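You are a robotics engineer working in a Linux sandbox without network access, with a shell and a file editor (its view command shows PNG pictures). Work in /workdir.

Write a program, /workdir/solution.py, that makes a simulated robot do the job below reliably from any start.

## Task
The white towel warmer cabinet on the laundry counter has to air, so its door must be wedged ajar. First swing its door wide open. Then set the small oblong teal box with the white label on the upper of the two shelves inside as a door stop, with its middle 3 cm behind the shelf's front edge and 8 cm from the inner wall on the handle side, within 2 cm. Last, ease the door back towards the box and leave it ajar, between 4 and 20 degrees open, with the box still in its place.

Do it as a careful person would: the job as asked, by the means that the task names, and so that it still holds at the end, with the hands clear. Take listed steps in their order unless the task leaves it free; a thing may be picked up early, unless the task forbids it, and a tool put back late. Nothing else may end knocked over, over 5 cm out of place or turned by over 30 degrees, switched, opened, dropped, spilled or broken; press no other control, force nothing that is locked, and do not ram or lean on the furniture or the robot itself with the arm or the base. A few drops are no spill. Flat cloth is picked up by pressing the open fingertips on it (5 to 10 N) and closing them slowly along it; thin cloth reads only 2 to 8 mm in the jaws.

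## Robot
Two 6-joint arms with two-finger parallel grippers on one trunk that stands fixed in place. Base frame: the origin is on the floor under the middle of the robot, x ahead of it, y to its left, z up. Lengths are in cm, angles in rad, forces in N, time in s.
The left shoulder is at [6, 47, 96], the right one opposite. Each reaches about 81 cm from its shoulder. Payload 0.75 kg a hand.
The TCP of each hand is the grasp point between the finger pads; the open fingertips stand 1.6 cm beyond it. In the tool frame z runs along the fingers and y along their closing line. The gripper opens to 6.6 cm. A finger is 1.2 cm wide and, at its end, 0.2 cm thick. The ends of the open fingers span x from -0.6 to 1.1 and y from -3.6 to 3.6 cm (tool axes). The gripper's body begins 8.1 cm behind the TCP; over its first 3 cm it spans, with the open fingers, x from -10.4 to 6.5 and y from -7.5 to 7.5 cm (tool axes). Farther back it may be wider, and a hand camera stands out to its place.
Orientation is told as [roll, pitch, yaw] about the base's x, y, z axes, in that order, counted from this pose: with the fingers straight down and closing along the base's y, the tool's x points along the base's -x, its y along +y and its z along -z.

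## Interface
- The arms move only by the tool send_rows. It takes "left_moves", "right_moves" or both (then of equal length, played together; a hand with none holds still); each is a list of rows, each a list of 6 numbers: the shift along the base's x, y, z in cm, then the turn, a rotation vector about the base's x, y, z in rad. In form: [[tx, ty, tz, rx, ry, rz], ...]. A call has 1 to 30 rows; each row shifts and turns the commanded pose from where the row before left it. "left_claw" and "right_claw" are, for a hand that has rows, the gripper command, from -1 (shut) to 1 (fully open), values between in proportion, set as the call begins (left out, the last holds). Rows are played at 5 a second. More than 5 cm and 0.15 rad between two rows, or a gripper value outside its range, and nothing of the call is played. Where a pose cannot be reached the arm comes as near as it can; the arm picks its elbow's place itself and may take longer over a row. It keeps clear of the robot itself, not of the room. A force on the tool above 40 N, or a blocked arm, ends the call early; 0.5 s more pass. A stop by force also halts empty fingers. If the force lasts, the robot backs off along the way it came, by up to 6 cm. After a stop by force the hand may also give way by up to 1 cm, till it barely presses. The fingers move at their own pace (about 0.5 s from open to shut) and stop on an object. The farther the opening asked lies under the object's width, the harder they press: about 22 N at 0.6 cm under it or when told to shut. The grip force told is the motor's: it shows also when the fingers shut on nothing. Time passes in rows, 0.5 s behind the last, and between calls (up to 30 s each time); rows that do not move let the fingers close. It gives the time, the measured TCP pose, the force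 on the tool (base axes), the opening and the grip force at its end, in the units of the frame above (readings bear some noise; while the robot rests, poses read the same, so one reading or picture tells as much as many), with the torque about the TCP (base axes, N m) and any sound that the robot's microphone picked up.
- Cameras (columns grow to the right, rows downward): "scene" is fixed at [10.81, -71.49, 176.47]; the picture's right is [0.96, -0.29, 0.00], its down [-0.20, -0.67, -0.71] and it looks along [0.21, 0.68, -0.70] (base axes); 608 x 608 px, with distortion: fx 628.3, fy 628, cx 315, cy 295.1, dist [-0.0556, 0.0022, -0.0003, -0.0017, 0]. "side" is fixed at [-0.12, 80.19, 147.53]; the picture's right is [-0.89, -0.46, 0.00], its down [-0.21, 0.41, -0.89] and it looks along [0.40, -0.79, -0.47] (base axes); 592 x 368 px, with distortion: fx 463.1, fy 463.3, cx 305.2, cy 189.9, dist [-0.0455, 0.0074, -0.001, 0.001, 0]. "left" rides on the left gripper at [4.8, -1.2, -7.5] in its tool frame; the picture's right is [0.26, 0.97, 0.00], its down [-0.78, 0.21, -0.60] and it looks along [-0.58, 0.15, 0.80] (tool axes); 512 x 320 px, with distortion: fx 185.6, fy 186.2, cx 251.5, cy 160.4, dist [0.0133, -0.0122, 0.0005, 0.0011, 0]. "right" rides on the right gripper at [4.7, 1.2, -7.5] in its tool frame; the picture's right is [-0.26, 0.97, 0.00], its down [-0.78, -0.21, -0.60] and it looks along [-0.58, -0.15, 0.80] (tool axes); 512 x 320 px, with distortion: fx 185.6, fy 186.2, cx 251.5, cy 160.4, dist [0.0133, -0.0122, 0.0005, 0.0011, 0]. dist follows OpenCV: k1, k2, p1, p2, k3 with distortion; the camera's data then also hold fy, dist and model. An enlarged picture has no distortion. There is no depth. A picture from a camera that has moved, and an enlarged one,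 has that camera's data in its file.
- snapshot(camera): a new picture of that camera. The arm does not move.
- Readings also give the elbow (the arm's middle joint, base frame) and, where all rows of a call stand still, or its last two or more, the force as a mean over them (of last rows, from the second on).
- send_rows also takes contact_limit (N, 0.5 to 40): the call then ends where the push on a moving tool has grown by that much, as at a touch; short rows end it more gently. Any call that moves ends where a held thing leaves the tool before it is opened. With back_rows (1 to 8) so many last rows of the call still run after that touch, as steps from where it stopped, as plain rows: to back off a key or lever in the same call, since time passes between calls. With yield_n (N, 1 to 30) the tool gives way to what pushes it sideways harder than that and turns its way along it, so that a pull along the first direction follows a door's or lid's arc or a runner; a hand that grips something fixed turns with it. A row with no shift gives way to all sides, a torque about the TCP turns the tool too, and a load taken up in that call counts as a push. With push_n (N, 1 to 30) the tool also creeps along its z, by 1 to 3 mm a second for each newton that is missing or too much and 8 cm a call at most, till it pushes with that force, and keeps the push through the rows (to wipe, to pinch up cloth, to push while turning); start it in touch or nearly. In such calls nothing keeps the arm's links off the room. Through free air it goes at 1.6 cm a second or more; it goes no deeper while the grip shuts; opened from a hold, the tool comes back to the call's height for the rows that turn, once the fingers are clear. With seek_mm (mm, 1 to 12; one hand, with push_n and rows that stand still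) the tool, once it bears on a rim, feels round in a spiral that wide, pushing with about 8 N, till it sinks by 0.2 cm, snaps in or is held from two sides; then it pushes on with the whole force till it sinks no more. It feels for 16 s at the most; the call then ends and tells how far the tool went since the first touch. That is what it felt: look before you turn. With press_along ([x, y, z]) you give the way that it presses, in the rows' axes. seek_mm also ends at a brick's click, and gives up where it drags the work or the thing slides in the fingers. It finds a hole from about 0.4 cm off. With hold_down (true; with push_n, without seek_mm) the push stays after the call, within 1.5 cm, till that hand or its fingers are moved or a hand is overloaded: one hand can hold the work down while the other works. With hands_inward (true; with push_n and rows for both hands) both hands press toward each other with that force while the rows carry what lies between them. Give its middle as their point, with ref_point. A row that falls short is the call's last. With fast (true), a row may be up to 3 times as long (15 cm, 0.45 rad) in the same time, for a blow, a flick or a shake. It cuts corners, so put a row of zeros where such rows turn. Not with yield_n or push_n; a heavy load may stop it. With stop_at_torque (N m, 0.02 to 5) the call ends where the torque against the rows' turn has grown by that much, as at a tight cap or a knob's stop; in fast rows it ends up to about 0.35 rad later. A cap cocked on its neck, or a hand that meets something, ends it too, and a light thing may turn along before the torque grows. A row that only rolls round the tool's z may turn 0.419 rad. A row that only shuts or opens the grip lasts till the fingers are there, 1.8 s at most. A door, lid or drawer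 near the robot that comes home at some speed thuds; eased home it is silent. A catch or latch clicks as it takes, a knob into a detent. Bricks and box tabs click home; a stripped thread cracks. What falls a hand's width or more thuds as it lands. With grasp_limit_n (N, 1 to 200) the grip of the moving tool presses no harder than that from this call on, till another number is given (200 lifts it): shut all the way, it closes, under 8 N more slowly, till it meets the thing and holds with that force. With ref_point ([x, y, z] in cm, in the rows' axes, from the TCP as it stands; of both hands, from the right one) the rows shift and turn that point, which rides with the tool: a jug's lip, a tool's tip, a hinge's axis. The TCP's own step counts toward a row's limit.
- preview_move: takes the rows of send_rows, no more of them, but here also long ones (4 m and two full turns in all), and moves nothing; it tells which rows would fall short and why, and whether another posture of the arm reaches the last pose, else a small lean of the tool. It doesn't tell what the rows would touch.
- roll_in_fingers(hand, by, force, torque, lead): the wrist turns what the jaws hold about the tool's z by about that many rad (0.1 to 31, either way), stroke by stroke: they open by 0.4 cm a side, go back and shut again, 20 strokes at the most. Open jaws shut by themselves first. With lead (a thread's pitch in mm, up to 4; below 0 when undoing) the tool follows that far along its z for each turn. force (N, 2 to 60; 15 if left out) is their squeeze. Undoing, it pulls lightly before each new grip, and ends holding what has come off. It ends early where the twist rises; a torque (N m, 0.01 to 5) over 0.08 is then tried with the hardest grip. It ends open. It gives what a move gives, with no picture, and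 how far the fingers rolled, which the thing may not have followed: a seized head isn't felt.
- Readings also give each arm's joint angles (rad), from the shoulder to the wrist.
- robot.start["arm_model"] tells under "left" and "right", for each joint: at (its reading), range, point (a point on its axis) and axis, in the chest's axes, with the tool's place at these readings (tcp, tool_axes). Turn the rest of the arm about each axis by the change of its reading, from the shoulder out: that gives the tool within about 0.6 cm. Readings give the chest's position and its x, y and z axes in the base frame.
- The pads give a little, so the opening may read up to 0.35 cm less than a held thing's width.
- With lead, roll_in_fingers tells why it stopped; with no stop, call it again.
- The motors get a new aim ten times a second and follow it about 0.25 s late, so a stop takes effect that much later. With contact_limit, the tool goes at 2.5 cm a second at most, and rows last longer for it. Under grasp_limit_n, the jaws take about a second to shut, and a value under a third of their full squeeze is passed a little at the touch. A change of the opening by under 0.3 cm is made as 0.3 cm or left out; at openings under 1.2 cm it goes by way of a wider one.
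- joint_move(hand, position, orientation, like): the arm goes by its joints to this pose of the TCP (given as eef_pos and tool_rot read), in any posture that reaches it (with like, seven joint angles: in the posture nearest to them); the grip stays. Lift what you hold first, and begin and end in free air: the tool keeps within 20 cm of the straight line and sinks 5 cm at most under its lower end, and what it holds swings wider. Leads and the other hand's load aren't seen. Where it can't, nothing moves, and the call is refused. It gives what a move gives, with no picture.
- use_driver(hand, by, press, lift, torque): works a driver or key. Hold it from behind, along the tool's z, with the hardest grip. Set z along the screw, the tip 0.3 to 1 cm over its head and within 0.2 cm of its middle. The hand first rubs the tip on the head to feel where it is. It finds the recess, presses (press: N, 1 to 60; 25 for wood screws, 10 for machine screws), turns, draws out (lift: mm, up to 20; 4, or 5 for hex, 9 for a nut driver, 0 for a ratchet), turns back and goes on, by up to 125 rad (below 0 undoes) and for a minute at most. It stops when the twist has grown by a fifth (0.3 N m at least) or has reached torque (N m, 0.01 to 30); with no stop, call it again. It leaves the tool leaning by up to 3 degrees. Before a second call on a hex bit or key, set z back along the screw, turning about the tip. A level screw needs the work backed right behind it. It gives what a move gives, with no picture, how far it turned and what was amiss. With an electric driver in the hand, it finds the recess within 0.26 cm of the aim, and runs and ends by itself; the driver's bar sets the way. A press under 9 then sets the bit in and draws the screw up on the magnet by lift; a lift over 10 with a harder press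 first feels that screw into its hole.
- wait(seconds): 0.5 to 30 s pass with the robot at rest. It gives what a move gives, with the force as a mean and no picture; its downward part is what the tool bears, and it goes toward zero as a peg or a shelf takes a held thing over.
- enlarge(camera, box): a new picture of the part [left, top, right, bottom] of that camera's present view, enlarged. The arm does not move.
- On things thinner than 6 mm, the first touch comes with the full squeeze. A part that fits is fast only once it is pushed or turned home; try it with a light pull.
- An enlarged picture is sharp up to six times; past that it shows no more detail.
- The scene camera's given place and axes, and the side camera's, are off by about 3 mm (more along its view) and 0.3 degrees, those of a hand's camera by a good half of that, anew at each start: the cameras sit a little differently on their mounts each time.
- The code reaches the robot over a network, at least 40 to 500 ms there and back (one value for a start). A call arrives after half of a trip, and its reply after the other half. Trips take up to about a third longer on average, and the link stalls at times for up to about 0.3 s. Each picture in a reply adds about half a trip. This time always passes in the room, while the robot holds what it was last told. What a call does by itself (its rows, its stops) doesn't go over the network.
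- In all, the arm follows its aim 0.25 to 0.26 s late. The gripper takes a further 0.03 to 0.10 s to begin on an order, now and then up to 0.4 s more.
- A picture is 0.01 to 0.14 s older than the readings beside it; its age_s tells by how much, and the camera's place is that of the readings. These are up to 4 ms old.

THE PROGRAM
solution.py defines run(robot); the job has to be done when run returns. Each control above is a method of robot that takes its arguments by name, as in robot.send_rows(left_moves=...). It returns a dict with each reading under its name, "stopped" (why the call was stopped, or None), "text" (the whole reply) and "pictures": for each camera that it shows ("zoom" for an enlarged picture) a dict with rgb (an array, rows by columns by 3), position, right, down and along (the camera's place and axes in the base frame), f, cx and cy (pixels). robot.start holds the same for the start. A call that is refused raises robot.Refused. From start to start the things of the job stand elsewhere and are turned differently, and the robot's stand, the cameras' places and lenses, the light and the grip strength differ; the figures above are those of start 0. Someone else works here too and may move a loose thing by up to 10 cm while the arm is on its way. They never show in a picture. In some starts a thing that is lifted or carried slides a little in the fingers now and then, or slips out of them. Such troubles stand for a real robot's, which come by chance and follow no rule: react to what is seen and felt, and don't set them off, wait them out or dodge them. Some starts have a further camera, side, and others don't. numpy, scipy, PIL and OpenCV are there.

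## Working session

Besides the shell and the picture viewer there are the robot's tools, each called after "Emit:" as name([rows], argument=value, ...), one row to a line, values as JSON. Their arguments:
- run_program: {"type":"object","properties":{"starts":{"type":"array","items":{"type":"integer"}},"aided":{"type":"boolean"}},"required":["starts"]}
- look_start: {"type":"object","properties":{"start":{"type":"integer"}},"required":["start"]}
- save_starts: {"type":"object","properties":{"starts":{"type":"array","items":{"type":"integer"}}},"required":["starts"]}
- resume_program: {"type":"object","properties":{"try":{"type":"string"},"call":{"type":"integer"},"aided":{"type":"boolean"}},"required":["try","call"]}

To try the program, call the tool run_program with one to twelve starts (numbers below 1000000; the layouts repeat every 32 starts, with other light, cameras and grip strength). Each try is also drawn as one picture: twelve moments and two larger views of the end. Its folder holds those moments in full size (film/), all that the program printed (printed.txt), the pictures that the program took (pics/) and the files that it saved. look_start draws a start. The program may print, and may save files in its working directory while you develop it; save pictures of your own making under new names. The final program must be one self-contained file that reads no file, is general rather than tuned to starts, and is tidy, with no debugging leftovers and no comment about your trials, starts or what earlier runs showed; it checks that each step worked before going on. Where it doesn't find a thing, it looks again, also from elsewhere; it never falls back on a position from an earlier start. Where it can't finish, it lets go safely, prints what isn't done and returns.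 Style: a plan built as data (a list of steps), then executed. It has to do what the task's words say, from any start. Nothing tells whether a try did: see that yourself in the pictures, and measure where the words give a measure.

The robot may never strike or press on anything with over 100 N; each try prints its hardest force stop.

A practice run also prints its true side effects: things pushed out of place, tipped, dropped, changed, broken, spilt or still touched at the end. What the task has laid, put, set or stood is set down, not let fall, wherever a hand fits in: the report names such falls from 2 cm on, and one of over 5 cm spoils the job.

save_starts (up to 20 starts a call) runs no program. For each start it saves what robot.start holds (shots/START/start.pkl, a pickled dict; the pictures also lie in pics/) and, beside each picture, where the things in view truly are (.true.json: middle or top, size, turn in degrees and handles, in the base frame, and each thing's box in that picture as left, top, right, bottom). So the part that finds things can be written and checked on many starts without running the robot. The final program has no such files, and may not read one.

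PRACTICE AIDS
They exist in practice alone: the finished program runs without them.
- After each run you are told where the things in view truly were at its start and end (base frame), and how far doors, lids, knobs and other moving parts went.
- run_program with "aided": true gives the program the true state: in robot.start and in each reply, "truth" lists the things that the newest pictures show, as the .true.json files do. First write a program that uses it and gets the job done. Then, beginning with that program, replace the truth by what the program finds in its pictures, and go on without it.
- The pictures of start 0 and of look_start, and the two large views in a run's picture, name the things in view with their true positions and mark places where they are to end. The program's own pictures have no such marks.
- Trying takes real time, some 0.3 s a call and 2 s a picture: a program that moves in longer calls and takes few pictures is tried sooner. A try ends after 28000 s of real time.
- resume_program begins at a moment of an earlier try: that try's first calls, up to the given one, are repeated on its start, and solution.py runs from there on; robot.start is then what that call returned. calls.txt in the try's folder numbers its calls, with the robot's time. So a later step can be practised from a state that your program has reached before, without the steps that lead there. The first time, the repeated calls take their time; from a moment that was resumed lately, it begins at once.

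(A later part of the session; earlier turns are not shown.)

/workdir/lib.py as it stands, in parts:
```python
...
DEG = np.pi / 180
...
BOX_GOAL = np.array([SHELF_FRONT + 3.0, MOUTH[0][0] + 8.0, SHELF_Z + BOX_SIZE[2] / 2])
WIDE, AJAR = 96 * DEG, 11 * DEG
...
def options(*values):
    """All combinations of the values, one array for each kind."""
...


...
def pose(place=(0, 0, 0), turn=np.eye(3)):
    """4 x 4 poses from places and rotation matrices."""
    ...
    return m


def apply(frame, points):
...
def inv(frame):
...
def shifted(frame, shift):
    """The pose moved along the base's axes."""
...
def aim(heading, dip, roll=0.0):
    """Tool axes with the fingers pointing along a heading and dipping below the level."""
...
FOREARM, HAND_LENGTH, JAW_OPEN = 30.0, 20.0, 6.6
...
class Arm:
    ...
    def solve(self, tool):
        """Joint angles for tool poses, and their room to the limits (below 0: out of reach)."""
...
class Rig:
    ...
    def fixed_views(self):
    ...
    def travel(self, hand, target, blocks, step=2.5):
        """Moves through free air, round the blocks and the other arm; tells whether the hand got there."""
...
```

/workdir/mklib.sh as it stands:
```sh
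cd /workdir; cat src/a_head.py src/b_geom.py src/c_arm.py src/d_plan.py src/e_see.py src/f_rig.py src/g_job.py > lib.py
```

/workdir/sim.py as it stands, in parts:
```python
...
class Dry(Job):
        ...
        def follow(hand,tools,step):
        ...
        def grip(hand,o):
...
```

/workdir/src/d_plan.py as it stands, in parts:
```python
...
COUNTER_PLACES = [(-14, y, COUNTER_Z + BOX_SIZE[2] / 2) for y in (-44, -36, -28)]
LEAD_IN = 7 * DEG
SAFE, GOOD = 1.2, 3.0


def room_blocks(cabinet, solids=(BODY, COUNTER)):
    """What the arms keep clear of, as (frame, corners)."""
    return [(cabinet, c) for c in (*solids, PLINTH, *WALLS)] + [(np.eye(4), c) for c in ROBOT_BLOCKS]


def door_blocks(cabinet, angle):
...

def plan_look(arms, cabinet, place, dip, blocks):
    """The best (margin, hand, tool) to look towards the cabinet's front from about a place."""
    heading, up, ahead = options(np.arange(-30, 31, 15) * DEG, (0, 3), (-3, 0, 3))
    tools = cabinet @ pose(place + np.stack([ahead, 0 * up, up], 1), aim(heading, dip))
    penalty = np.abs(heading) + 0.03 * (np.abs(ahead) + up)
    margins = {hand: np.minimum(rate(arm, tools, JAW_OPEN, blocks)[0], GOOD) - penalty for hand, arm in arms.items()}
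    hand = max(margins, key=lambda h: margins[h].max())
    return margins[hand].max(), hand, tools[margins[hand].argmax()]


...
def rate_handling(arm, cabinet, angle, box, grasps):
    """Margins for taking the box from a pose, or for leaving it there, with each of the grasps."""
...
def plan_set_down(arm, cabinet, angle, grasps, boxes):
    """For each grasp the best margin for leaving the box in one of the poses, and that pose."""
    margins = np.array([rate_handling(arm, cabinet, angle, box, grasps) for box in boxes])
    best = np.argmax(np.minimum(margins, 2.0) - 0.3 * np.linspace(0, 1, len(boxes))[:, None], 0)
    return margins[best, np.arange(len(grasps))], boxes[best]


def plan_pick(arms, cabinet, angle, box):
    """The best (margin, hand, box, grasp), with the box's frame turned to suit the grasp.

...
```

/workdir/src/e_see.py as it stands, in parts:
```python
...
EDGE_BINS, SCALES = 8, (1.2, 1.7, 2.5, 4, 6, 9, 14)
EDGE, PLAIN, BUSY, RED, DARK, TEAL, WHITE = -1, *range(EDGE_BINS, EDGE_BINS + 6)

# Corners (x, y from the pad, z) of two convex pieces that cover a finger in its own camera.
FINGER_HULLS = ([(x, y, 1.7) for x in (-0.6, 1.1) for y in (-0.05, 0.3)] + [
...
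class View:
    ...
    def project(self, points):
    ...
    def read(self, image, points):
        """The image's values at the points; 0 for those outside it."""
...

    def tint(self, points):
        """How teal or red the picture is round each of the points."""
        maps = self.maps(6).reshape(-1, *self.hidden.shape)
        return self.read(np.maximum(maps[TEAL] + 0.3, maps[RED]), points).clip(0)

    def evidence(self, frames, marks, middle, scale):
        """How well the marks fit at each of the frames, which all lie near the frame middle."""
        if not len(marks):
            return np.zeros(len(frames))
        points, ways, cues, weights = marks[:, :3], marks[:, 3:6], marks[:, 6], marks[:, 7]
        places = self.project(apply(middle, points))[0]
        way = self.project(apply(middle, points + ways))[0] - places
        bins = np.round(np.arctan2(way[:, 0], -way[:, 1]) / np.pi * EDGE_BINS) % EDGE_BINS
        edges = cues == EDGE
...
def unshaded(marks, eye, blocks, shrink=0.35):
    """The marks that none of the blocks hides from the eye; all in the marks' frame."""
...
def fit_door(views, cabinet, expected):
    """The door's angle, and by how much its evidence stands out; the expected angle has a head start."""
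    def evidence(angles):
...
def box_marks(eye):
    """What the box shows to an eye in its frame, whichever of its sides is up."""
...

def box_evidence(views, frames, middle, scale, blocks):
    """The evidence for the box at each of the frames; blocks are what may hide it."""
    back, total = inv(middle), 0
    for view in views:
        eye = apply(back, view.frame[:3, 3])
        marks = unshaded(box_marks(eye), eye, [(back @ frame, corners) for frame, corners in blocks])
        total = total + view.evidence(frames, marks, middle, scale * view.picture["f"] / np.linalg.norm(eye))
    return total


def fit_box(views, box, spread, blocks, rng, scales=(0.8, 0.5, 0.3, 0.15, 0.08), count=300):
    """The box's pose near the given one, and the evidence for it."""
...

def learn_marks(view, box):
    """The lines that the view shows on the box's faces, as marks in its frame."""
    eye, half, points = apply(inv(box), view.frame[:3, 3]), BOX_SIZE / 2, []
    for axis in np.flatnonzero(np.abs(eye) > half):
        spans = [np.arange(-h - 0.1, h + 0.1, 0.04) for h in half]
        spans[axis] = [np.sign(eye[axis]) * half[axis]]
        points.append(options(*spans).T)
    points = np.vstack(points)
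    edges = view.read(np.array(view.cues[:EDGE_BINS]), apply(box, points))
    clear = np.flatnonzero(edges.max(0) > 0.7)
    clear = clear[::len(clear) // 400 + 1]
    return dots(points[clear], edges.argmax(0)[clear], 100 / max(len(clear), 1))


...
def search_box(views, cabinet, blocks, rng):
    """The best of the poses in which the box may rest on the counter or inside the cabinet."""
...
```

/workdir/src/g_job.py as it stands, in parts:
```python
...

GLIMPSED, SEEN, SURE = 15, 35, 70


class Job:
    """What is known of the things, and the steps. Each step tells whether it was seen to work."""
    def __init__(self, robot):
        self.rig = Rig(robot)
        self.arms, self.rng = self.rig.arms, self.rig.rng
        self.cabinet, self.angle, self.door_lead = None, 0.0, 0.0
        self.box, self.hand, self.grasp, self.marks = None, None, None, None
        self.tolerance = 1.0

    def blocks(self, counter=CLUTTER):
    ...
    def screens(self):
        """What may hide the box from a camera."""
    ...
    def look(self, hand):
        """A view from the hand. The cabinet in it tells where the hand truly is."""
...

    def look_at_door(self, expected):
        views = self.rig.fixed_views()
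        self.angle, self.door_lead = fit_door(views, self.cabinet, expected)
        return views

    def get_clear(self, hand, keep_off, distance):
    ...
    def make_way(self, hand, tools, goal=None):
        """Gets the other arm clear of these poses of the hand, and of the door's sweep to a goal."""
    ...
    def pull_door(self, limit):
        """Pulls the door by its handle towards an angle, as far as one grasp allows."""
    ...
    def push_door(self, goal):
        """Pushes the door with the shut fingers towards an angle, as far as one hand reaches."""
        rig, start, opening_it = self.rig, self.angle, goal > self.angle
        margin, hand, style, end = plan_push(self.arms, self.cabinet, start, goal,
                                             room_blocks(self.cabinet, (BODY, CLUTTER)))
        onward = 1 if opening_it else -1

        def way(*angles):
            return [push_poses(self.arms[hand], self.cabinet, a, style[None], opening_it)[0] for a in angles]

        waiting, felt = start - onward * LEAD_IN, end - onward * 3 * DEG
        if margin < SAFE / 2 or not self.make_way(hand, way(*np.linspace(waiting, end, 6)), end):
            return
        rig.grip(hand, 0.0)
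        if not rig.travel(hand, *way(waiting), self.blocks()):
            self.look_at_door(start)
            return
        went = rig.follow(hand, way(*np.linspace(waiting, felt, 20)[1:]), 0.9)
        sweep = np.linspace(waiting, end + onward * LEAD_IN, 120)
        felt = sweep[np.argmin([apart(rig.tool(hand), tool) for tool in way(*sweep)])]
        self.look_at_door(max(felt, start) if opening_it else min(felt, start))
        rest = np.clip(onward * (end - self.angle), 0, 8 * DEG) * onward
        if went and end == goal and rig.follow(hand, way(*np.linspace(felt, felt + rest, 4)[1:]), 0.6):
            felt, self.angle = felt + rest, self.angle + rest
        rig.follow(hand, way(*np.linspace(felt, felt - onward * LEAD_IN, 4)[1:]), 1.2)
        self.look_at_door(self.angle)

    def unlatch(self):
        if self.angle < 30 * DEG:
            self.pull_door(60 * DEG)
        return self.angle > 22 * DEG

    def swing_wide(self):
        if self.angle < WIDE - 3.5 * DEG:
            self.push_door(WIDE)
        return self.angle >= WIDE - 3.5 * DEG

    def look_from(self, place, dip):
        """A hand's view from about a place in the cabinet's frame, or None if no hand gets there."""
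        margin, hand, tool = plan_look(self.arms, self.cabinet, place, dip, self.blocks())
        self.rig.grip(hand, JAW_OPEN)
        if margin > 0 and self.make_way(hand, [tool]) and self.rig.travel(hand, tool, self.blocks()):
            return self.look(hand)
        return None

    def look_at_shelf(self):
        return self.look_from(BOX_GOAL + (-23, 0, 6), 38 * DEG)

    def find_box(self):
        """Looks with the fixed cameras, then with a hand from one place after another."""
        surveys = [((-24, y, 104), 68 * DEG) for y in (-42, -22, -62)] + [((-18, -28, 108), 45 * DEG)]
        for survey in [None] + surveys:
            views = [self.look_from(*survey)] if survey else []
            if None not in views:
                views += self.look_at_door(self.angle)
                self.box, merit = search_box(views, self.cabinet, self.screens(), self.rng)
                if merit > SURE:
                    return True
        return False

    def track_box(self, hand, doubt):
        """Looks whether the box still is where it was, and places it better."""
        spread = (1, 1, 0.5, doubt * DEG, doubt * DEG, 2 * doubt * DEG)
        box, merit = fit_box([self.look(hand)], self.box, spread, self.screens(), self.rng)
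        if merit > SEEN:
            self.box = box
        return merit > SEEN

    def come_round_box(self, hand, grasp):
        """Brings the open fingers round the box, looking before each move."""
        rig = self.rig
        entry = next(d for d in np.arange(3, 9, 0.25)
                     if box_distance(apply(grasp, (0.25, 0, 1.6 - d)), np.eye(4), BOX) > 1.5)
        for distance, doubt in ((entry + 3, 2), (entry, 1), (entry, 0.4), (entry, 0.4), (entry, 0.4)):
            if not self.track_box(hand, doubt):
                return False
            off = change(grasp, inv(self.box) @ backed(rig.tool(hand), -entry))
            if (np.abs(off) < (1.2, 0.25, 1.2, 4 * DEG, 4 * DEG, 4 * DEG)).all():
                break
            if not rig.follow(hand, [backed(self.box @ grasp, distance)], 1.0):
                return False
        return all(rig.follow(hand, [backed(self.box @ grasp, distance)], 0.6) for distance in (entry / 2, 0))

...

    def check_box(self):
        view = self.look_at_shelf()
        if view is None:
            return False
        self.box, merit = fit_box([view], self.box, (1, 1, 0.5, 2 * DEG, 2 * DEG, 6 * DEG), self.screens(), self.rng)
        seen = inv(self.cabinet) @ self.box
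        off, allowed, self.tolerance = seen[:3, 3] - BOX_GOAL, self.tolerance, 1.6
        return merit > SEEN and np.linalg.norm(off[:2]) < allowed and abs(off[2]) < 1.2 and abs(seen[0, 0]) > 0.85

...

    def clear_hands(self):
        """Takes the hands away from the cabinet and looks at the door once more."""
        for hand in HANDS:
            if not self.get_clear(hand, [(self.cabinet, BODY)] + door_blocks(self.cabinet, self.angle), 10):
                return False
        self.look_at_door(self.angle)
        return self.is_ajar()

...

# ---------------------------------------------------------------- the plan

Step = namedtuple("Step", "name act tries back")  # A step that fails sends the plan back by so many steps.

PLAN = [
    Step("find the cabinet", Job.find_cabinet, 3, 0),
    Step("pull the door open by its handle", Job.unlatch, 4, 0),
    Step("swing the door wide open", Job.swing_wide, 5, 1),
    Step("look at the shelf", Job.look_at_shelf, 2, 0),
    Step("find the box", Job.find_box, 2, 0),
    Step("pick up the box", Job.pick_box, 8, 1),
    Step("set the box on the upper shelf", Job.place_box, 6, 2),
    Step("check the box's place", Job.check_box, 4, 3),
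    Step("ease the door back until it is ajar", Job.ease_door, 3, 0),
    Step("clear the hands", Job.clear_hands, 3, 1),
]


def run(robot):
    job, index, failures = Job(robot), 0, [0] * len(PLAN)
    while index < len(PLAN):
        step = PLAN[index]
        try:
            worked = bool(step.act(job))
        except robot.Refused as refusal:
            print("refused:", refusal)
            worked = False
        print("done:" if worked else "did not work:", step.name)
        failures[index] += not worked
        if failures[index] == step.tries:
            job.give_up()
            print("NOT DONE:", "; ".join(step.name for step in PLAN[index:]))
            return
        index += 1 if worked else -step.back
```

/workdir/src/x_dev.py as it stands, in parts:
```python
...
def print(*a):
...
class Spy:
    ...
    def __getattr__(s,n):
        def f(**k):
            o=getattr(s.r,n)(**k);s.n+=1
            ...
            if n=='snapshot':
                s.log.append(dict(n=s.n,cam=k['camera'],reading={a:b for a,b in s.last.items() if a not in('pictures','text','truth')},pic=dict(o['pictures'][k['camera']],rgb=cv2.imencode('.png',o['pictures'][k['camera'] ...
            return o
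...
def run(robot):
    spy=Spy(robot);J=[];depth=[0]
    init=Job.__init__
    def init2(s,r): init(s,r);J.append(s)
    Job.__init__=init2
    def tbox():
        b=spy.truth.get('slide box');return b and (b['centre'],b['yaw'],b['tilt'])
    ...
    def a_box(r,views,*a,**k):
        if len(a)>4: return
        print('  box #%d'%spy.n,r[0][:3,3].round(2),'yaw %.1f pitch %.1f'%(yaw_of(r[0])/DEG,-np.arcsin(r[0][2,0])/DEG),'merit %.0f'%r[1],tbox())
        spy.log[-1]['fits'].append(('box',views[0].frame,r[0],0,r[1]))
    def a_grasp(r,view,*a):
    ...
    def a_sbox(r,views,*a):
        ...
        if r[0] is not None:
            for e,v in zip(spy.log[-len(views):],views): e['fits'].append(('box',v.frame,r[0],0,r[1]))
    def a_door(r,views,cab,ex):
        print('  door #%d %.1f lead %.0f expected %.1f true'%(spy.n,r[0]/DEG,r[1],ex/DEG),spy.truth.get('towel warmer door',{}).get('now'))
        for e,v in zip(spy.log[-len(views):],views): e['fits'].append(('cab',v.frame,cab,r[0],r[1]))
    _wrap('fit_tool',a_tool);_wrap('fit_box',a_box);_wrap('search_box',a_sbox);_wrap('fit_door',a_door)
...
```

```bash
cd /workdir && cp -r src src_bak1 && python - <<'EOF'
import re
def sub(path,old,new):
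    t=open(path).read()
    assert t.count(old)==1,(path,old,t.count(old))
    open(path,'w').write(t.replace(old,new))

# planning
sub('src/d_plan.py','''def plan_look(arms, cabinet, place, dip, blocks):
    """The best (margin, hand, tool) to look towards the cabinet's front from about a place."""
    heading, up, ahead = options(np.arange(-30, 31, 15) * DEG, (0, 3), (-3, 0, 3))
    tools = cabinet @ pose(place + np.stack([ahead, 0 * up, up], 1), aim(heading, dip))
    penalty = np.abs(heading) + 0.03 * (np.abs(ahead) + up)
''','''def plan_look(arms, cabinet, lookout, blocks):
    """The best (margin, hand, tool) to look from about a place, heading and dip in the cabinet's frame."""
    place, heading, dip = lookout
    swerve, up, ahead = options(np.arange(-30, 31, 15) * DEG, (0, 3), (-3, 0, 3))
    tools = cabinet @ pose(place + np.stack([ahead, 0 * up, up], 1), aim(heading + swerve, dip))
    penalty = np.abs(swerve) + 0.03 * (np.abs(ahead) + up)
''')
sub('src/d_plan.py','''    """For each grasp the best margin for leaving the box in one of the poses, and that pose."""
    margins = np.array([rate_handling(arm, cabinet, angle, box, grasps) for box in boxes])
    best = np.argmax(np.minimum(margins, 2.0) - 0.3 * np.linspace(0, 1, len(boxes))[:, None], 0)
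''','''    """For each grasp the best margin for leaving the box in one of the poses, and that pose.

    A nearly straight elbow is avoided, as the joints' friction then reads as a large force.
    """
    margins = np.array([rate_handling(arm, cabinet, angle, box, grasps) for box in boxes])
    stretch = (1.0 - arm.solve(boxes[:, None] @ grasps)[0][..., 2]).clip(0)
    best = np.argmax(np.minimum(margins, 2.0) - 2.5 * stretch - 0.3 * np.linspace(0, 1, len(boxes))[:, None], 0)
''')
sub('src/d_plan.py','''LEAD_IN = 7 * DEG
''','''LEAD_IN = 7 * DEG

# Where a hand looks from: its place, heading and dip in the cabinet's frame.
SHELF_LOOKOUT = (BOX_GOAL + (-23, 0, 6), 0.0, 38 * DEG)
GAP_LOOKOUT = (np.array([-9.0, -52.0, 109.0]), 60 * DEG, 40 * DEG)
BOX_LOOKOUTS = [(np.array([-24.0, y, 104.0]), 0.0, 68 * DEG) for y in (-42, -22, -62)] + [SHELF_LOOKOUT]

# Margins in cm: the least that will do, and one that needs no bettering.
''')

# seeing
sub('src/e_see.py','''    def tint(self, points):
        """How teal or red the picture is round each of the points."""
        maps = self.maps(6).reshape(-1, *self.hidden.shape)
        return self.read(np.maximum(maps[TEAL] + 0.3, maps[RED]), points).clip(0)
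''','''    def tint(self, points):
        """How teal or red the picture is round each of the points."""
        maps = self.maps(6).reshape(-1, *self.hidden.shape)
        return self.read(np.maximum(maps[TEAL] + 0.3, maps[RED]), points).clip(0)

    def traced(self, frame, marks):
        """The share of the edge marks, as far as the picture could show them, that lies on edges."""
        points, onward = apply(frame, marks[:, :3]), apply(frame, marks[:, :3] + marks[:, 3:6])
        lengths = np.linalg.norm(self.project(onward)[0] - self.project(points)[0], axis=1)
        lengths *= self.read(self.hidden == 0, points)
        edges = self.maps(1.7).reshape(-1, *self.hidden.shape)[:EDGE_BINS].max(0)
        return lengths @ (self.read(edges, points) > 0.25) / max(lengths.sum(), 60)
''')
sub('src/e_see.py','''def box_evidence(views, frames, middle, scale, blocks):
    """The evidence for the box at each of the frames; blocks are what may hide it."""
    back, total = inv(middle), 0
    for view in views:
        eye = apply(back, view.frame[:3, 3])
        marks = unshaded(box_marks(eye), eye, [(back @ frame, corners) for frame, corners in blocks])
        total = total + view.evidence(frames, marks, middle, scale * view.picture["f"] / np.linalg.norm(eye))
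    return total
''','''def shown_box_marks(view, box, blocks):
    """The box's marks that none of the blocks hides from the view."""
    back = inv(box)
    eye = apply(back, view.frame[:3, 3])
    return unshaded(box_marks(eye), eye, [(back @ frame, corners) for frame, corners in blocks])


def box_evidence(views, frames, middle, scale, blocks):
    """The evidence for the box at each of the frames, at a scale in cm; blocks are what may hide it."""
    total = 0
    for view in views:
        pixels = scale * view.picture["f"] / np.linalg.norm(view.frame[:3, 3] - middle[:3, 3])
        total = total + view.evidence(frames, shown_box_marks(view, middle, blocks), middle, pixels)
    return total
''')
sub('src/e_see.py','''def learn_marks(view, box):''','''def sight_box(view, box, doubt, blocks, rng):
    """The box's pose if the view shows it near the given one, whose turn is in doubt by an angle; else None."""
    box, merit = fit_box([view], box, (1, 1, 0.5, doubt, doubt, 2.5 * doubt), blocks, rng)
    marks = shown_box_marks(view, box, blocks)
    rim = marks[(marks[:, 6] == EDGE) & (marks[:, 7] == 1)]
    return box if merit > SEEN and view.traced(box, rim) > 0.75 else None


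def learn_marks(view, box):''')
sub('src/e_see.py','''# Corners (x, y from''','''# Levels of evidence.
GLIMPSED, SEEN, SURE = 12, 25, 70

# Corners (x, y from''')

g='src/g_job.py'
sub(g,'''GLIMPSED, SEEN, SURE = 15, 35, 70


''','')
sub(g,'''        self.cabinet, self.angle, self.door_lead = None, 0.0, 0.0
        self.box, self.hand, self.grasp, self.marks = None, None, None, None
        self.tolerance = 1.0
''','''        self.cabinet, self.angle = None, 0.0
        self.box, self.hand, self.grasp, self.marks = None, None, None, None
        self.tolerance = 1.2
''')
sub(g,'''    def look_at_door(self, expected):
        views = self.rig.fixed_views()
        self.angle, self.door_lead = fit_door(views, self.cabinet, expected)
        return views
''','''    def look_at_door(self, expected, *hand_views):
        """Sees how far the door is open; tells whether the pictures show it plainly."""
        self.angle, lead = fit_door([*self.rig.fixed_views(), *hand_views], self.cabinet, expected)
        return lead > GLIMPSED
''')
sub(g,'''        rig.follow(hand, way(*np.linspace(felt, felt - onward * LEAD_IN, 4)[1:]), 1.2)
''','''        rig.follow(hand, shifted(way(*np.linspace(felt, felt - onward * LEAD_IN, 4)[1:]), (0, 0, 1.5)), 1.2)
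''')
t=open(g).read()
a=t.index('    def unlatch(self):');b=t.index('    def come_round_box')
t=t[:a]+'''    def unlatch(self):
        if self.angle < 30 * DEG:
            self.pull_door(60 * DEG)
        return self.angle > 22 * DEG

    def is_wide(self):
        return self.angle > WIDE - 4 * DEG

    def swing_wide(self):
        if not self.is_wide():
            self.push_door(WIDE)
        return self.is_wide()

    def look_from(self, lookout):
        """A hand's view from a lookout, or None if no hand gets there."""
        margin, hand, tool = plan_look(self.arms, self.cabinet, lookout, self.blocks())
        if margin < 0 or not self.make_way(hand, [tool]) or not self.rig.travel(hand, tool, self.blocks()):
            return None
        self.rig.grip(hand, JAW_OPEN)
        return self.look(hand)

    def check_open(self):
        view = self.look_from(SHELF_LOOKOUT)
        return view is not None and self.look_at_door(self.angle, view) and self.is_wide()

    def find_box(self):
        """Looks with the fixed cameras, then with a hand from one place after another."""
        for lookout in [None] + BOX_LOOKOUTS:
            views = [self.look_from(lookout)] if lookout else []
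            if None not in views:
                self.box, merit = search_box(views + self.rig.fixed_views(), self.cabinet, self.screens(), self.rng)
                if merit > SURE:
                    return True
        return False

    def track_box(self, view, doubt):
        """Looks whether the box still is about where it was, and places it better."""
        box = sight_box(view, self.box, doubt * DEG, self.screens(), self.rng)
        if box is not None:
            self.box = box
        return box is not None

'''+t[b:]
t=t.replace("if not self.track_box(hand, doubt):","if not self.track_box(self.look(hand), doubt):")
a=t.index('    def check_box(self):');b=t.index('    def clear_hands')
t=t[:a]+'''    def keep_open(self):
        return self.unlatch() and self.swing_wide()

    def box_in_place(self, view, tolerance):
        if view is None or not self.track_box(view, 2):
            return False
        seen = inv(self.cabinet) @ self.box
        off = seen[:3, 3] - BOX_GOAL
        return np.linalg.norm(off[:2]) < tolerance and abs(off[2]) < tolerance and abs(seen[0, 0]) > 0.85

    def check_box(self):
        """Measures the box's place; once it has been set anew, more of what the task allows will do."""
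        placed = self.box_in_place(self.look_from(SHELF_LOOKOUT), self.tolerance)
        self.tolerance = 1.6
        return placed

    def is_ajar(self):
        return abs(self.angle - AJAR) < 5 * DEG

    def ease_door(self):
        self.look_at_door(self.angle)
        for _ in range(2):
            if self.is_ajar():
                break
            move = self.push_door if self.angle > AJAR else self.pull_door
            move(AJAR)
        return self.is_ajar()

    def check_gap(self):
        """Looks in past the door's edge: the door has to be ajar and the box still in its place."""
        view = self.look_from(GAP_LOOKOUT)
        return (view is not None and self.look_at_door(self.angle, view) and self.is_ajar()
                and self.box_in_place(view, 2.0))

'''+t[b:]
a=t.index('# ---------------------------------------------------------------- the plan')
t=t[:a]+'''# ---------------------------------------------------------------- the plan

# A step that fails sends the plan back to the step whose act is named under back, until its tries are spent.
Step = namedtuple("Step", "name act tries back")

PLAN = [
    Step("find the cabinet", Job.find_cabinet, 3, Job.find_cabinet),
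    Step("pull the door open by its handle", Job.unlatch, 4, Job.unlatch),
    Step("swing the door wide open", Job.swing_wide, 5, Job.unlatch),
    Step("look into the open cabinet", Job.check_open, 4, Job.unlatch),
    Step("find the box", Job.find_box, 2, Job.find_box),
    Step("pick up the box", Job.pick_box, 8, Job.find_box),
    Step("set the box on the upper shelf", Job.place_box, 6, Job.find_box),
    Step("have the door wide open", Job.keep_open, 4, Job.keep_open),
    Step("check the box's place", Job.check_box, 4, Job.find_box),
    Step("ease the door back until it is ajar", Job.ease_door, 3, Job.ease_door),
    Step("check the door and the box through the gap", Job.check_gap, 2, Job.keep_open),
    Step("clear the hands", Job.clear_hands, 3, Job.ease_door),
]


def attempt(robot, act, job):
    """Whether the act worked; one with a call that the robot refuses has not."""
    try:
        return bool(act(job))
    except robot.Refused as refusal:
        print("refused:", refusal)
        return False


def run(robot):
    job, acts = Job(robot), [step.act for step in PLAN]
    index, failures = 0, [0] * len(PLAN)
    while index < len(PLAN):
        step = PLAN[index]
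        worked = attempt(robot, step.act, job)
        print("done:" if worked else "did not work:", step.name)
        failures[index] += not worked
        if failures[index] == step.tries:
            attempt(robot, Job.give_up, job)
            print("NOT DONE:", "; ".join(step.name for step in PLAN[index:]))
            return
        index = index + 1 if worked else acts.index(step.back)
'''
open(g,'w').write(t)
EOF
sh mklib.sh; cat sim.py
```

```text
"""Kinematic dry run of the whole plan with perfect senses: prints routes' clearances."""
import lib,dev,sys,time
from lib import *
np.set_printoptions(suppress=True,linewidth=200,precision=2)
class Dry(Job):
    def __init__(s,st):
        start,truth=dev.load(st)[:2];s.start=start
        class R:pass
        r=R();r.start=dict(start);Job.__init__(s,r);g=s.rig
        g.reading={k:v for k,v in start.items() if k!='pictures'}
        def follow(hand,tools,step):
            arm=g.arms[hand];q=arm.solve(np.array(tools))[0]
            g.reading[hand+'_joint angles']=np.insert(q[-1]*arm.senses,2,0);return True
        def grip(hand,o):
            g.reading[hand+'_grip_width']=o or s.width;return o or s.width
        route=g.route
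        def route2(hand,target,blocks,care):
            t=time.time();w=route(hand,target,blocks,care);arm=g.arms[hand]
            if w is None: print('    no route',hand,care,'%.1fs'%(time.time()-t));return w
            q=arm.solve(w)[0];wall=arm.gaps(q,g.opening(hand),[(s.cabinet,c) for c in WALLS],False).min()
            print('   ',hand,'care',care,'to',w[-1][:3,3],'len %.0f'%np.linalg.norm(np.diff(w[:,:3,3],axis=0),axis=1).sum(),'zmax %.0f q3min %.2f q5min %.2f room %.2f wall %.1f'%(w[:,2,3].max(),q[:,2].min(),q[:,4].min(),arm.room(q).min(),wall),'%.1fs'%(time.time()-t));return w
        g.follow,g.grip,g.route=follow,grip,route2;s.width=1.0;g.fixed_views=lambda:[]
    def look(s,hand): return 1
    def look_at_door(s,e): s.angle=e;return []
    def track_box(s,h,d): return True
    def check_grasp(s): return True
    def lift_box(s,hand):
        t=s.rig.tool(hand);s.hold(hand,squared(inv(s.box)@t));s.rig.follow(hand,[shifted(t,x) for x in way_out(s.cabinet,s.box)],1);return True
if __name__=='__main__':
  import json,glob
  for st in map(int,sys.argv[1:]):
    j=Dry(st);T={}
    for f in glob.glob('shots/%d/**/*.true.json'%st,recursive=True):
        d=json.load(open(f))
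        for t in (d if isinstance(d,list) else d.get('things',[])): T[t['name']]=t
    j.cabinet=pose((*T['towel warmer door']['pivot'][:2],0));j.box=pose(T['slide box']['centre']) if 'slide box' in T else j.cabinet@pose((-15,-47,83.75))
    print('start',st,j.cabinet[:2,3])
    for f,w in ((j.unlatch,1),(j.swing_wide,0),(j.look_at_shelf,0),(j.pick_box,5.6),(j.place_box,5.6),(j.look_at_shelf,0),(j.ease_door,0),(j.clear_hands,0)):
        j.width=w;r=f();print('  ',f.__name__,r,'%.0f'%(j.angle/DEG))
```

```bash
cd /workdir && cat > ed.py <<'EOF'
def sub(path,old,new):
    path='src/'+path if '/' not in path else path
    t=open(path).read()
    assert t.count(old)==1,(path,old,t.count(old))
    open(path,'w').write(t.replace(old,new))
EOF
python - <<'EOF'
from ed import sub
sub('e_see.py','''# Levels of evidence.
GLIMPSED, SEEN, SURE = 12, 25, 70
''','''# Levels of evidence, and the least lead of the door's best angle over all others.
GLIMPSED, SEEN, SURE = 15, 25, 70
DOOR_LEAD = 12
''')
sub('g_job.py','return lead > GLIMPSED','return lead > DOOR_LEAD')
sub('g_job.py','''                self.box, merit = search_box(views + self.rig.fixed_views(), self.cabinet, self.screens(), self.rng)
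''','''                views += self.rig.fixed_views()
                self.angle = fit_door(views, self.cabinet, self.angle)[0]
                self.box, merit = search_box(views, self.cabinet, self.screens(), self.rng)
''')
sub('./sim.py',"def look_at_door(s,e): s.angle=e;return []","def look_at_door(s,e,*v): s.angle=e;return True")
sub('./sim.py',"((j.unlatch,1),(j.swing_wide,0),(j.look_at_shelf,0),(j.pick_box,5.6),(j.place_box,5.6),(j.look_at_shelf,0),(j.ease_door,0),(j.clear_hands,0))","((j.unlatch,1),(j.swing_wide,0),(j.check_open,0),(j.pick_box,5.6),(j.place_box,5.6),(j.check_box,0),(j.ease_door,0),(j.check_gap,0),(j.clear_hands,0))")
sub('./sim.py',"'%.0f'%(j.angle/DEG))","'%.0f'%(j.angle/DEG),'box yaw %.0f'%(np.arctan2(j.box[1,0],j.box[0,0])/DEG))")
sub('x_dev.py',"""        print('  box #%d'%spy.n""","""        mk=shown_box_marks(views[0],r[0],a[2]);tr=views[0].traced(r[0],mk[(mk[:,6]==EDGE)&(mk[:,7]==1)])
        print('  box #%d'%spy.n""")
sub('x_dev.py',"""'merit %.0f'%r[1],tbox())
        spy.log[-1]['fits'].append(('box',views[0].frame,r[0],0,r[1]))""","""'merit %.0f traced %.2f'%(r[1],tr),tbox())
        entry(views[0])['fits'].append(('box',views[0].frame,r[0],0,r[1]))""")
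sub('x_dev.py',"""    def tbox():""","""    def entry(v): return next(e for e in spy.log[::-1] if e['id']==id(v.picture))
    def tbox():""")
sub('x_dev.py',"s.log.append(dict(n=s.n,","s.log.append(dict(n=s.n,id=id(o['pictures'][k['camera']]),")
sub('x_dev.py',"for e,v in zip(spy.log[-len(views):],views): e['fits'].append(('box',v.frame,r[0],0,r[1]))","for v in views: entry(v)['fits'].append(('box',v.frame,r[0],0,r[1]))")
sub('x_dev.py',"for e,v in zip(spy.log[-len(views):],views): e['fits'].append(('cab',v.frame,cab,r[0],r[1]))","for v in views: entry(v)['fits'].append(('cab',v.frame,cab,r[0],r[1]))")
sub('x_dev.py',"""    spy=Spy(robot);J=[];depth=[0]
""","""    spy=Spy(robot);J=[];depth=[0]
    if NO_SIDE: spy.start=dict(spy.start,pictures={k:v for k,v in spy.start['pictures'].items() if k!='side'})
    if 'hook' in globals(): hook(spy,J)
""")
EOF
cat > mkdev.sh <<'EOF'
cd /workdir; sh mklib.sh; (cat lib.py; echo; echo "NO_SIDE=${1:-0}"; cat src/x_dev.py; echo; [ -n "$2" ] && cat src/$2) > solution.py; python -c "import ast;ast.parse(open('solution.py').read())"
EOF
sh mkdev.sh 1; timeout 500 python sim.py 4 0 1 8
```

```text
start 4 [59.9 19.8]
    right care 1 to [ 44.16 -25.39 112.57] len 16 zmax 116 q3min 1.11 q5min 0.66 room 0.14 wall 26.7 0.0s
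   unlatch True 51 box yaw 0
    right care 1 to [ 40.15  -6.98 111.5 ] len 44 zmax 122 q3min 0.85 q5min 1.54 room 0.25 wall 19.4 0.5s
   swing_wide True 96 box yaw 0
    right care 1 to [ 43.8  -11.   109.55] len 31 zmax 113 q3min 1.15 q5min 0.66 room 0.46 wall 11.0 0.0s
   check_open True 96 box yaw 0
    right care 1 to [ 28.53 -26.9   91.53] len 28 zmax 110 q3min 1.43 q5min 0.91 room 0.36 wall 30.3 0.0s
   pick_box True 96 box yaw 0
    right care 1 to [ 49.8  -11.   105.65] len 26 zmax 106 q3min 1.40 q5min 0.68 room 0.37 wall 30.3 0.0s
   place_box True 96 box yaw -0
    right care 1 to [ 43.8  -11.   109.55] len 12 zmax 110 q3min 1.10 q5min 0.97 room 0.67 wall 27.0 0.0s
   check_box True 96 box yaw -0
    right care 1 to [ 35.17 -18.11 144.46] len 37 zmax 144 q3min 1.20 q5min 0.80 room 0.60 wall 23.2 0.0s
    no route left 1 7.2s
    left care 0.5 to [ 22.38  30.65 111.5 ] len 45 zmax 116 q3min 1.59 q5min 1.29 room 0.06 wall 2.3 1.4s
    left care 1 to [ 26.09  14.45 150.13] len 42 zmax 150 q3min 1.20 q5min 0.63 room 0.43 wall 5.4 0.0s
    right care 1 to [ 30.39  -5.74 111.5 ] len 37 zmax 144 q3min 1.20 q5min 0.81 room 0.40 wall 23.1 0.2s
   ease_door True 11 box yaw -0
    right care 1 to [ 50.9 -32.2 109. ] len 29 zmax 113 q3min 1.12 q5min 1.06 room 0.30 wall 26.3 0.4s
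   check_gap True 11 box yaw -0
    right care 1 to [ 48.81 -40.04 112.05] len 9 zmax 112 q3min 1.60 q5min 1.06 room 0.80 wall 24.1 0.0s
   clear_hands True 11 box yaw -0
start 0 [59.9 44.8]
    left care 1 to [ 43.37   6.5  113.73] len 22 zmax 116 q3min 0.93 q5min 1.39 room 0.17 wall 15.1 0.0s
   unlatch True 60 box yaw 0
    left care 1 to [ 31.68  17.45 111.5 ] len 38 zmax 122 q3min 1.17 q5min 1.13 room 0.25 wall 8.7 0.5s
   swing_wide True 96 box yaw 0
    left care 1 to [ 43.8   14.   109.55] len 35 zmax 113 q3min 1.54 q5min 1.05 room 0.23 wall 4.4 0.0s
   check_open True 96 box yaw 0
    left care 1 to [28.88 -0.8  90.5 ] len 28 zmax 110 q3min 1.49 q5min 1.05 room 0.51 wall 15.8 0.0s
   pick_box True 96 box yaw 0
    left care 1 to [ 50.4   14.   105.65] len 25 zmax 106 q3min 1.34 q5min 0.85 room 0.37 wall 14.9 0.0s
   place_box True 96 box yaw -0
    left care 1 to [ 43.8   14.   109.55] len 12 zmax 110 q3min 1.33 q5min 0.83 room 0.63 wall 13.8 0.0s
   check_box True 96 box yaw -0
    left care 1 to [ 22.26  55.12 111.5 ] len 66 zmax 125 q3min 1.55 q5min 1.06 room 0.11 wall 2.5 1.2s
   ease_door True 11 box yaw -0
    left care 1 to [ 44.27  21.52 121.47] len 16 zmax 121 q3min 0.91 q5min 1.27 room 0.49 wall 13.7 0.0s
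    right care 1 to [ 50.9  -7.2 109. ] len 45 zmax 116 q3min 1.24 q5min 0.79 room 0.20 wall 25.7 0.0s
   check_gap True 11 box yaw -0
    right care 1 to [ 41.41  -8.9  129.96] len 23 zmax 130 q3min 1.20 q5min 0.77 room 0.57 wall 20.7 0.0s
   clear_hands True 11 box yaw -0
start 1 [64.9 14.8]
    right care 1 to [ 49.16 -30.39 112.57] len 23 zmax 116 q3min 1.18 q5min 0.69 room 0.16 wall 27.1 0.0s
   unlatch True 55 box yaw 0
    right care 1 to [ 42.97 -10.2  111.5 ] len 53 zmax 123 q3min 0.90 q5min 1.45 room 0.26 wall 16.9 0.5s
   swing_wide True 96 box yaw 0
    right care 1 to [ 48.8  -16.   109.55] len 35 zmax 113 q3min 1.33 q5min 0.65 room 0.45 wall 11.1 0.0s
   check_open True 96 box yaw 0
    right care 1 to [ 33.23 -30.3   91.53] len 28 zmax 110 q3min 1.48 q5min 0.74 room 0.32 wall 30.3 0.0s
   pick_box True 96 box yaw 0
    right care 1 to [ 54.8  -16.   105.65] len 25 zmax 106 q3min 1.42 q5min 0.55 room 0.34 wall 30.3 0.0s
   place_box True 96 box yaw -0
    right care 1 to [ 48.8  -16.   109.55] len 12 zmax 110 q3min 1.08 q5min 0.88 room 0.66 wall 27.0 0.0s
   check_box True 96 box yaw -0
    right care 1 to [ 39.61 -23.1  144.05] len 36 zmax 144 q3min 1.20 q5min 0.80 room 0.60 wall 24.1 0.0s
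    left care 1 to [ 27.39  25.71 111.5 ] len 41 zmax 127 q3min 1.58 q5min 0.83 room 0.16 wall 1.1 0.5s
    left care 1 to [ 25.78  13.08 148.33] len 44 zmax 148 q3min 1.20 q5min 0.63 room 0.43 wall 8.1 0.0s
    right care 1 to [ 44.17  -2.56 111.5 ] len 44 zmax 143 q3min 0.88 q5min 0.82 room 0.46 wall 14.2 0.2s
   ease_door True 11 box yaw -0
    right care 1 to [ 55.9 -37.2 109. ] len 41 zmax 123 q3min 1.22 q5min 0.92 room 0.72 wall 19.4 0.4s
   check_gap True 11 box yaw -0
    right care 1 to [ 48.85 -39.95 112.15] len 8 zmax 112 q3min 1.42 q5min 1.19 room 0.80 wall 26.2 0.0s
   clear_hands True 11 box yaw -0
start 8 [64.9 44.8]
    left care 1 to [ 48.57   8.71 113.73] len 21 zmax 116 q3min 0.99 q5min 1.19 room 0.14 wall 18.8 0.0s
   unlatch True 60 box yaw 0
    left care 1 to [ 37.1   16.88 111.5 ] len 42 zmax 122 q3min 1.36 q5min 1.21 room 0.33 wall 7.7 0.5s
   swing_wide True 96 box yaw 0
    left care 1 to [ 48.8   14.   109.55] len 35 zmax 113 q3min 1.40 q5min 1.00 room 0.32 wall 13.0 0.0s
   check_open True 96 box yaw 0
    left care 1 to [33.38 -2.7  90.5 ] len 30 zmax 110 q3min 1.34 q5min 1.00 room 0.43 wall 18.7 0.0s
   pick_box True 96 box yaw 0
    left care 1 to [ 54.85  14.63 105.65] len 27 zmax 106 q3min 1.11 q5min 0.59 room 0.25 wall 16.8 0.0s
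   place_box True 96 box yaw -10
    left care 1 to [ 48.8   14.   109.55] len 12 zmax 110 q3min 1.30 q5min 0.59 room 0.39 wall 14.9 0.0s
   check_box True 96 box yaw -10
    left care 1 to [ 27.18  54.8  111.5 ] len 126 zmax 137 q3min 0.95 q5min 1.01 room 0.20 wall 3.7 2.5s
   ease_door True 11 box yaw -10
    left care 1 to [ 45.13  12.96 130.88] len 20 zmax 131 q3min 1.19 q5min 0.80 room 0.52 wall 18.3 0.0s
    right care 1 to [ 55.9  -7.2 109. ] len 48 zmax 116 q3min 0.96 q5min 0.91 room 0.20 wall 26.2 0.0s
   check_gap True 11 box yaw -10
    right care 1 to [ 47.39 -15.57 130.  ] len 24 zmax 130 q3min 0.96 q5min 0.80 room 0.54 wall 20.7 0.0s
   clear_hands True 11 box yaw -10
```

Emit:
run_program(starts=[8,12,20,21,23,27,29,5,16,26], aided=true)

```text
start 8: the program ran to its end; ended at 161 s after 77 calls; force stops 0; side effects: none; picture: runs/021_start8/film.png
truly, at the start (base frame, cm): towel warmer door middle [66.3, 23.9, 100.9], turned to 0.0 degrees (shut 0.0, open 110.0); slide box middle [49.1, -2.7, 83.7], turned -90.0 degrees
truly, at the end (base frame, cm): towel warmer door middle [62.4, 24.0, 100.9], turned to 10.7 degrees (shut 0.0, open 110.0); slide box middle [72.0, 13.8, 103.5], turned -100.0 degrees; top towel warmer shelf top [80.8, 24.0, 100.8], turned -90.0 degrees; dish cloth middle [82.1, 23.8, 115.1], its own corners [[72.7, 33.7, 115.1], [72.1, 14.9, 115.1], [91.0, 14.3, 115.2], [91.5, 33.0, 115.2]], 100% lying open
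truly, parts that move: towel warmer door turns from 0 (shut) to 110 (open) degrees: 0 at the start, 0 to 97.3 on the way, 10.7 at the end; towel warmer switch turns from -7 (shut) to 7 (open) degrees: -7 at the start, -7 to -7 on the way, -7 at the end; cleaning top drawer slides from 0 (shut) to 360 (open) mm: 0 at the start, 0 to 0 on the way, 0 at the end

start 12: the program ran to its end; ended at 199 s after 86 calls; force stops 0; side effects: none; picture: runs/021_start12/film.png
truly, at the start (base frame, cm): towel warmer door middle [61.3, -1.1, 100.9], turned to 0.0 degrees (shut 0.0, open 110.0); slide box middle [46.1, -25.2, 83.7], turned -90.0 degrees
truly, at the end (base frame, cm): towel warmer door middle [57.2, -1.0, 100.9], turned to 11.3 degrees (shut 0.0, open 110.0); slide box middle [67.0, -11.4, 103.5], turned -89.0 degrees; wrapped soap middle [60.0, -45.6, 82.4], turned 180.0 degrees; towel warmer switch middle [61.3, -16.0, 84.4], turned to -7.0 degrees (shut -7.0, open 7.0)
truly, parts that move: towel warmer door turns from 0 (shut) to 110 (open) degrees: 0 at the start, 0 to 96.4 on the way, 11.3 at the end; towel warmer switch turns from -7 (shut) to 7 (open) degrees: -7 at the start, -7 to -7 on the way, -7 at the end; cleaning top drawer slides from 0 (shut) to 360 (open) mm: 0 at the start, 0 to 0 on the way, 0 at the end

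start 20: the program ran to its end; ended at 207 s after 88 calls; force stops 0; side effects: none; picture: runs/021_start20/film.png
truly, at the start (base frame, cm): towel warmer door middle [61.3, -1.1, 100.9], turned to 0.0 degrees (shut 0.0, open 110.0); slide box middle [44.8, -26.6, 83.7], turned -90.0 degrees; towel warmer switch middle [61.3, -16.0, 84.4], turned to -7.0 degrees (shut -7.0, open 7.0)
truly, at the end (base frame, cm): towel warmer door middle [57.4, -1.0, 100.9], turned to 10.7 degrees (shut 0.0, open 110.0); slide box middle [67.1, -11.2, 103.5], turned -89.0 degrees; wrapped soap middle [61.9, -47.0, 82.4], turned 180.0 degrees; towel warmer switch middle [61.3, -16.0, 84.4], turned to -7.0 degrees (shut -7.0, open 7.0)
truly, parts that move: towel warmer door turns from 0 (shut) to 110 (open) degrees: 0 at the start, 0 to 95.9 on the way, 10.7 at the end; towel warmer switch turns from -7 (shut) to 7 (open) degrees: -7 at the start, -7 to -7 on the way, -7 at the end; cleaning top drawer slides from 0 (shut) to 360 (open) mm: 0 at the start, 0 to 0 on the way, 0 at the end

start 21: the program ran to its end; ended at 188 s after 86 calls; force stops 0; side effects: none; picture: runs/021_start21/film.png
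truly, at the start (base frame, cm): towel warmer door middle [66.3, -6.1, 100.9], turned to 0.0 degrees (shut 0.0, open 110.0); slide box middle [49.4, -31.5, 83.7], turned -90.0 degrees
truly, at the end (base frame, cm): towel warmer door middle [62.2, -6.0, 100.9], turned to 11.3 degrees (shut 0.0, open 110.0); slide box middle [72.0, -16.9, 103.5], turned -92.0 degrees; towel warmer switch middle [66.3, -21.0, 84.4], turned to -7.0 degrees (shut -7.0, open 7.0)
truly, parts that move: towel warmer door turns from 0 (shut) to 110 (open) degrees: 0 at the start, 0 to 96.8 on the way, 11.3 at the end; towel warmer switch turns from -7 (shut) to 7 (open) degrees: -7 at the start, -7 to -7 on the way, -7 at the end; cleaning top drawer slides from 0 (shut) to 360 (open) mm: 0 at the start, 0 to 0 on the way, 0 at the end

start 23: the program ran to its end; ended at 206 s after 88 calls; force stops 0; side effects: none; picture: runs/021_start23/film.png
truly, at the start (base frame, cm): towel warmer door middle [61.3, -1.1, 100.9], turned to 0.0 degrees (shut 0.0, open 110.0); slide box middle [44.1, -28.7, 83.7], turned -90.0 degrees
truly, at the end (base frame, cm): towel warmer door middle [57.2, -1.0, 100.9], turned to 11.3 degrees (shut 0.0, open 110.0); slide box middle [66.7, -11.4, 103.5], turned -90.0 degrees; wrapped soap middle [60.0, -45.4, 82.4], turned 180.0 degrees; towel warmer switch middle [61.3, -16.0, 84.4], turned to -7.0 degrees (shut -7.0, open 7.0)
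truly, parts that move: towel warmer door turns from 0 (shut) to 110 (open) degrees: 0 at the start, 0 to 96.3 on the way, 11.3 at the end; towel warmer switch turns from -7 (shut) to 7 (open) degrees: -7 at the start, -7 to -7 on the way, -7 at the end; cleaning top drawer slides from 0 (shut) to 360 (open) mm: 0 at the start, 0 to 0 on the way, 0 at the end

start 27: the program ran to its end; ended at 186 s after 86 calls; force stops 0; side effects: none; picture: runs/021_start27/film.png
truly, at the start (base frame, cm): towel warmer door middle [61.3, -1.1, 100.9], turned to 0.0 degrees (shut 0.0, open 110.0); slide box middle [46.7, -26.1, 83.7], turned -90.0 degrees
truly, at the end (base frame, cm): towel warmer door middle [57.5, -1.0, 100.9], turned to 10.4 degrees (shut 0.0, open 110.0); slide box middle [67.1, -11.1, 103.5], turned -90.0 degrees; wrapped soap middle [60.0, -45.2, 82.4], turned 180.0 degrees; towel warmer switch middle [61.3, -16.0, 84.4], turned to -7.0 degrees (shut -7.0, open 7.0)
truly, parts that move: towel warmer door turns from 0 (shut) to 110 (open) degrees: 0 at the start, 0 to 96.7 on the way, 10.4 at the end; towel warmer switch turns from -7 (shut) to 7 (open) degrees: -7 at the start, -7 to -7 on the way, -7 at the end; cleaning top drawer slides from 0 (shut) to 360 (open) mm: 0 at the start, 0 to 0 on the way, 0 at the end

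start 29: the program ran to its end; ended at 177 s after 82 calls; force stops 0; side effects: none; picture: runs/021_start29/film.png
truly, at the start (base frame, cm): towel warmer door middle [61.3, 23.9, 100.9], turned to 0.0 degrees (shut 0.0, open 110.0); slide box middle [43.6, -0.5, 83.7], turned -90.0 degrees
truly, at the end (base frame, cm): towel warmer door middle [57.7, 24.0, 100.9], turned to 9.9 degrees (shut 0.0, open 110.0); slide box middle [67.0, 14.0, 103.5], turned -88.0 degrees; top towel warmer shelf top [75.8, 24.0, 100.8], turned -90.0 degrees; dish cloth middle [77.1, 23.8, 115.1], its own corners [[67.7, 33.7, 115.1], [67.1, 14.9, 115.1], [86.0, 14.3, 115.2], [86.5, 33.0, 115.2]], 100% lying open
truly, parts that move: towel warmer door turns from 0 (shut) to 110 (open) degrees: 0 at the start, 0 to 94.9 on the way, 9.9 at the end; towel warmer switch turns from -7 (shut) to 7 (open) degrees: -7 at the start, -7 to -7 on the way, -7 at the end; cleaning top drawer slides from 0 (shut) to 360 (open) mm: 0 at the start, 0 to 0 on the way, 0 at the end

start 5: the program ran to its end; ended at 184 s after 80 calls; force stops 0; side effects: none; picture: runs/021_start5/film.png
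truly, at the start (base frame, cm): towel warmer door middle [61.3, 23.9, 100.9], turned to 0.0 degrees (shut 0.0, open 110.0); slide box middle [45.7, -3.4, 83.7], turned -90.0 degrees
truly, at the end (base frame, cm): towel warmer door middle [57.1, 24.0, 100.9], turned to 11.5 degrees (shut 0.0, open 110.0); slide box middle [66.8, 13.7, 103.5], turned -90.0 degrees; top towel warmer shelf top [75.8, 24.0, 100.8], turned -90.0 degrees; dish cloth middle [77.1, 23.8, 115.1], its own corners [[67.7, 33.7, 115.1], [67.1, 14.9, 115.1], [86.0, 14.3, 115.2], [86.5, 33.0, 115.2]], 100% lying open
truly, parts that move: towel warmer door turns from 0 (shut) to 110 (open) degrees: 0 at the start, 0 to 97 on the way, 11.5 at the end; towel warmer switch turns from -7 (shut) to 7 (open) degrees: -7 at the start, -7 to -7 on the way, -7 at the end; cleaning top drawer slides from 0 (shut) to 360 (open) mm: 0 at the start, 0 to 0 on the way, 0 at the end

start 16: the program ran to its end; ended at 193 s after 83 calls; force stops 0; side effects: none; picture: runs/021_start16/film.png
truly, at the start (base frame, cm): towel warmer door middle [61.3, -1.1, 100.9], turned to 0.0 degrees (shut 0.0, open 110.0); slide box middle [44.0, -27.3, 83.7], turned -90.0 degrees
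truly, at the end (base frame, cm): towel warmer door middle [57.4, -1.0, 100.9], turned to 10.7 degrees (shut 0.0, open 110.0); slide box middle [67.2, -11.3, 103.5], turned -90.0 degrees; wrapped soap middle [60.0, -48.8, 82.4], turned -180.0 degrees; towel warmer switch middle [61.4, -16.0, 84.4], turned to -7.0 degrees (shut -7.0, open 7.0)
truly, parts that move: towel warmer door turns from 0 (shut) to 110 (open) degrees: 0 at the start, 0 to 98.1 on the way, 10.7 at the end; towel warmer switch turns from -7 (shut) to 7 (open) degrees: -7 at the start, -7 to -7 on the way, -7 at the end; cleaning top drawer slides from 0 (shut) to 360 (open) mm: 0 at the start, 0 to 0 on the way, 0 at the end

start 26: the program ran to its end; ended at 195 s after 84 calls; force stops 0; side effects: none; picture: runs/021_start26/film.png
truly, at the start (base frame, cm): towel warmer door middle [61.3, -1.1, 100.9], turned to 0.0 degrees (shut 0.0, open 110.0); slide box middle [43.2, -25.0, 83.7], turned -90.0 degrees; towel warmer switch middle [61.4, -16.0, 84.4], turned to -7.0 degrees (shut -7.0, open 7.0)
truly, at the end (base frame, cm): towel warmer door middle [57.1, -1.0, 100.9], turned to 11.5 degrees (shut 0.0, open 110.0); slide box middle [66.8, -11.5, 103.5], turned -90.0 degrees; wrapped soap middle [58.7, -47.0, 82.4], turned -180.0 degrees; towel warmer switch middle [61.4, -16.0, 84.4], turned to -7.0 degrees (shut -7.0, open 7.0)
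truly, parts that move: towel warmer door turns from 0 (shut) to 110 (open) degrees: 0 at the start, 0 to 95.6 on the way, 11.5 at the end; towel warmer switch turns from -7 (shut) to 7 (open) degrees: -7 at the start, -7 to -7 on the way, -7 at the end; cleaning top drawer slides from 0 (shut) to 360 (open) mm: 0 at the start, 0 to 0 on the way, 0 at the end
```

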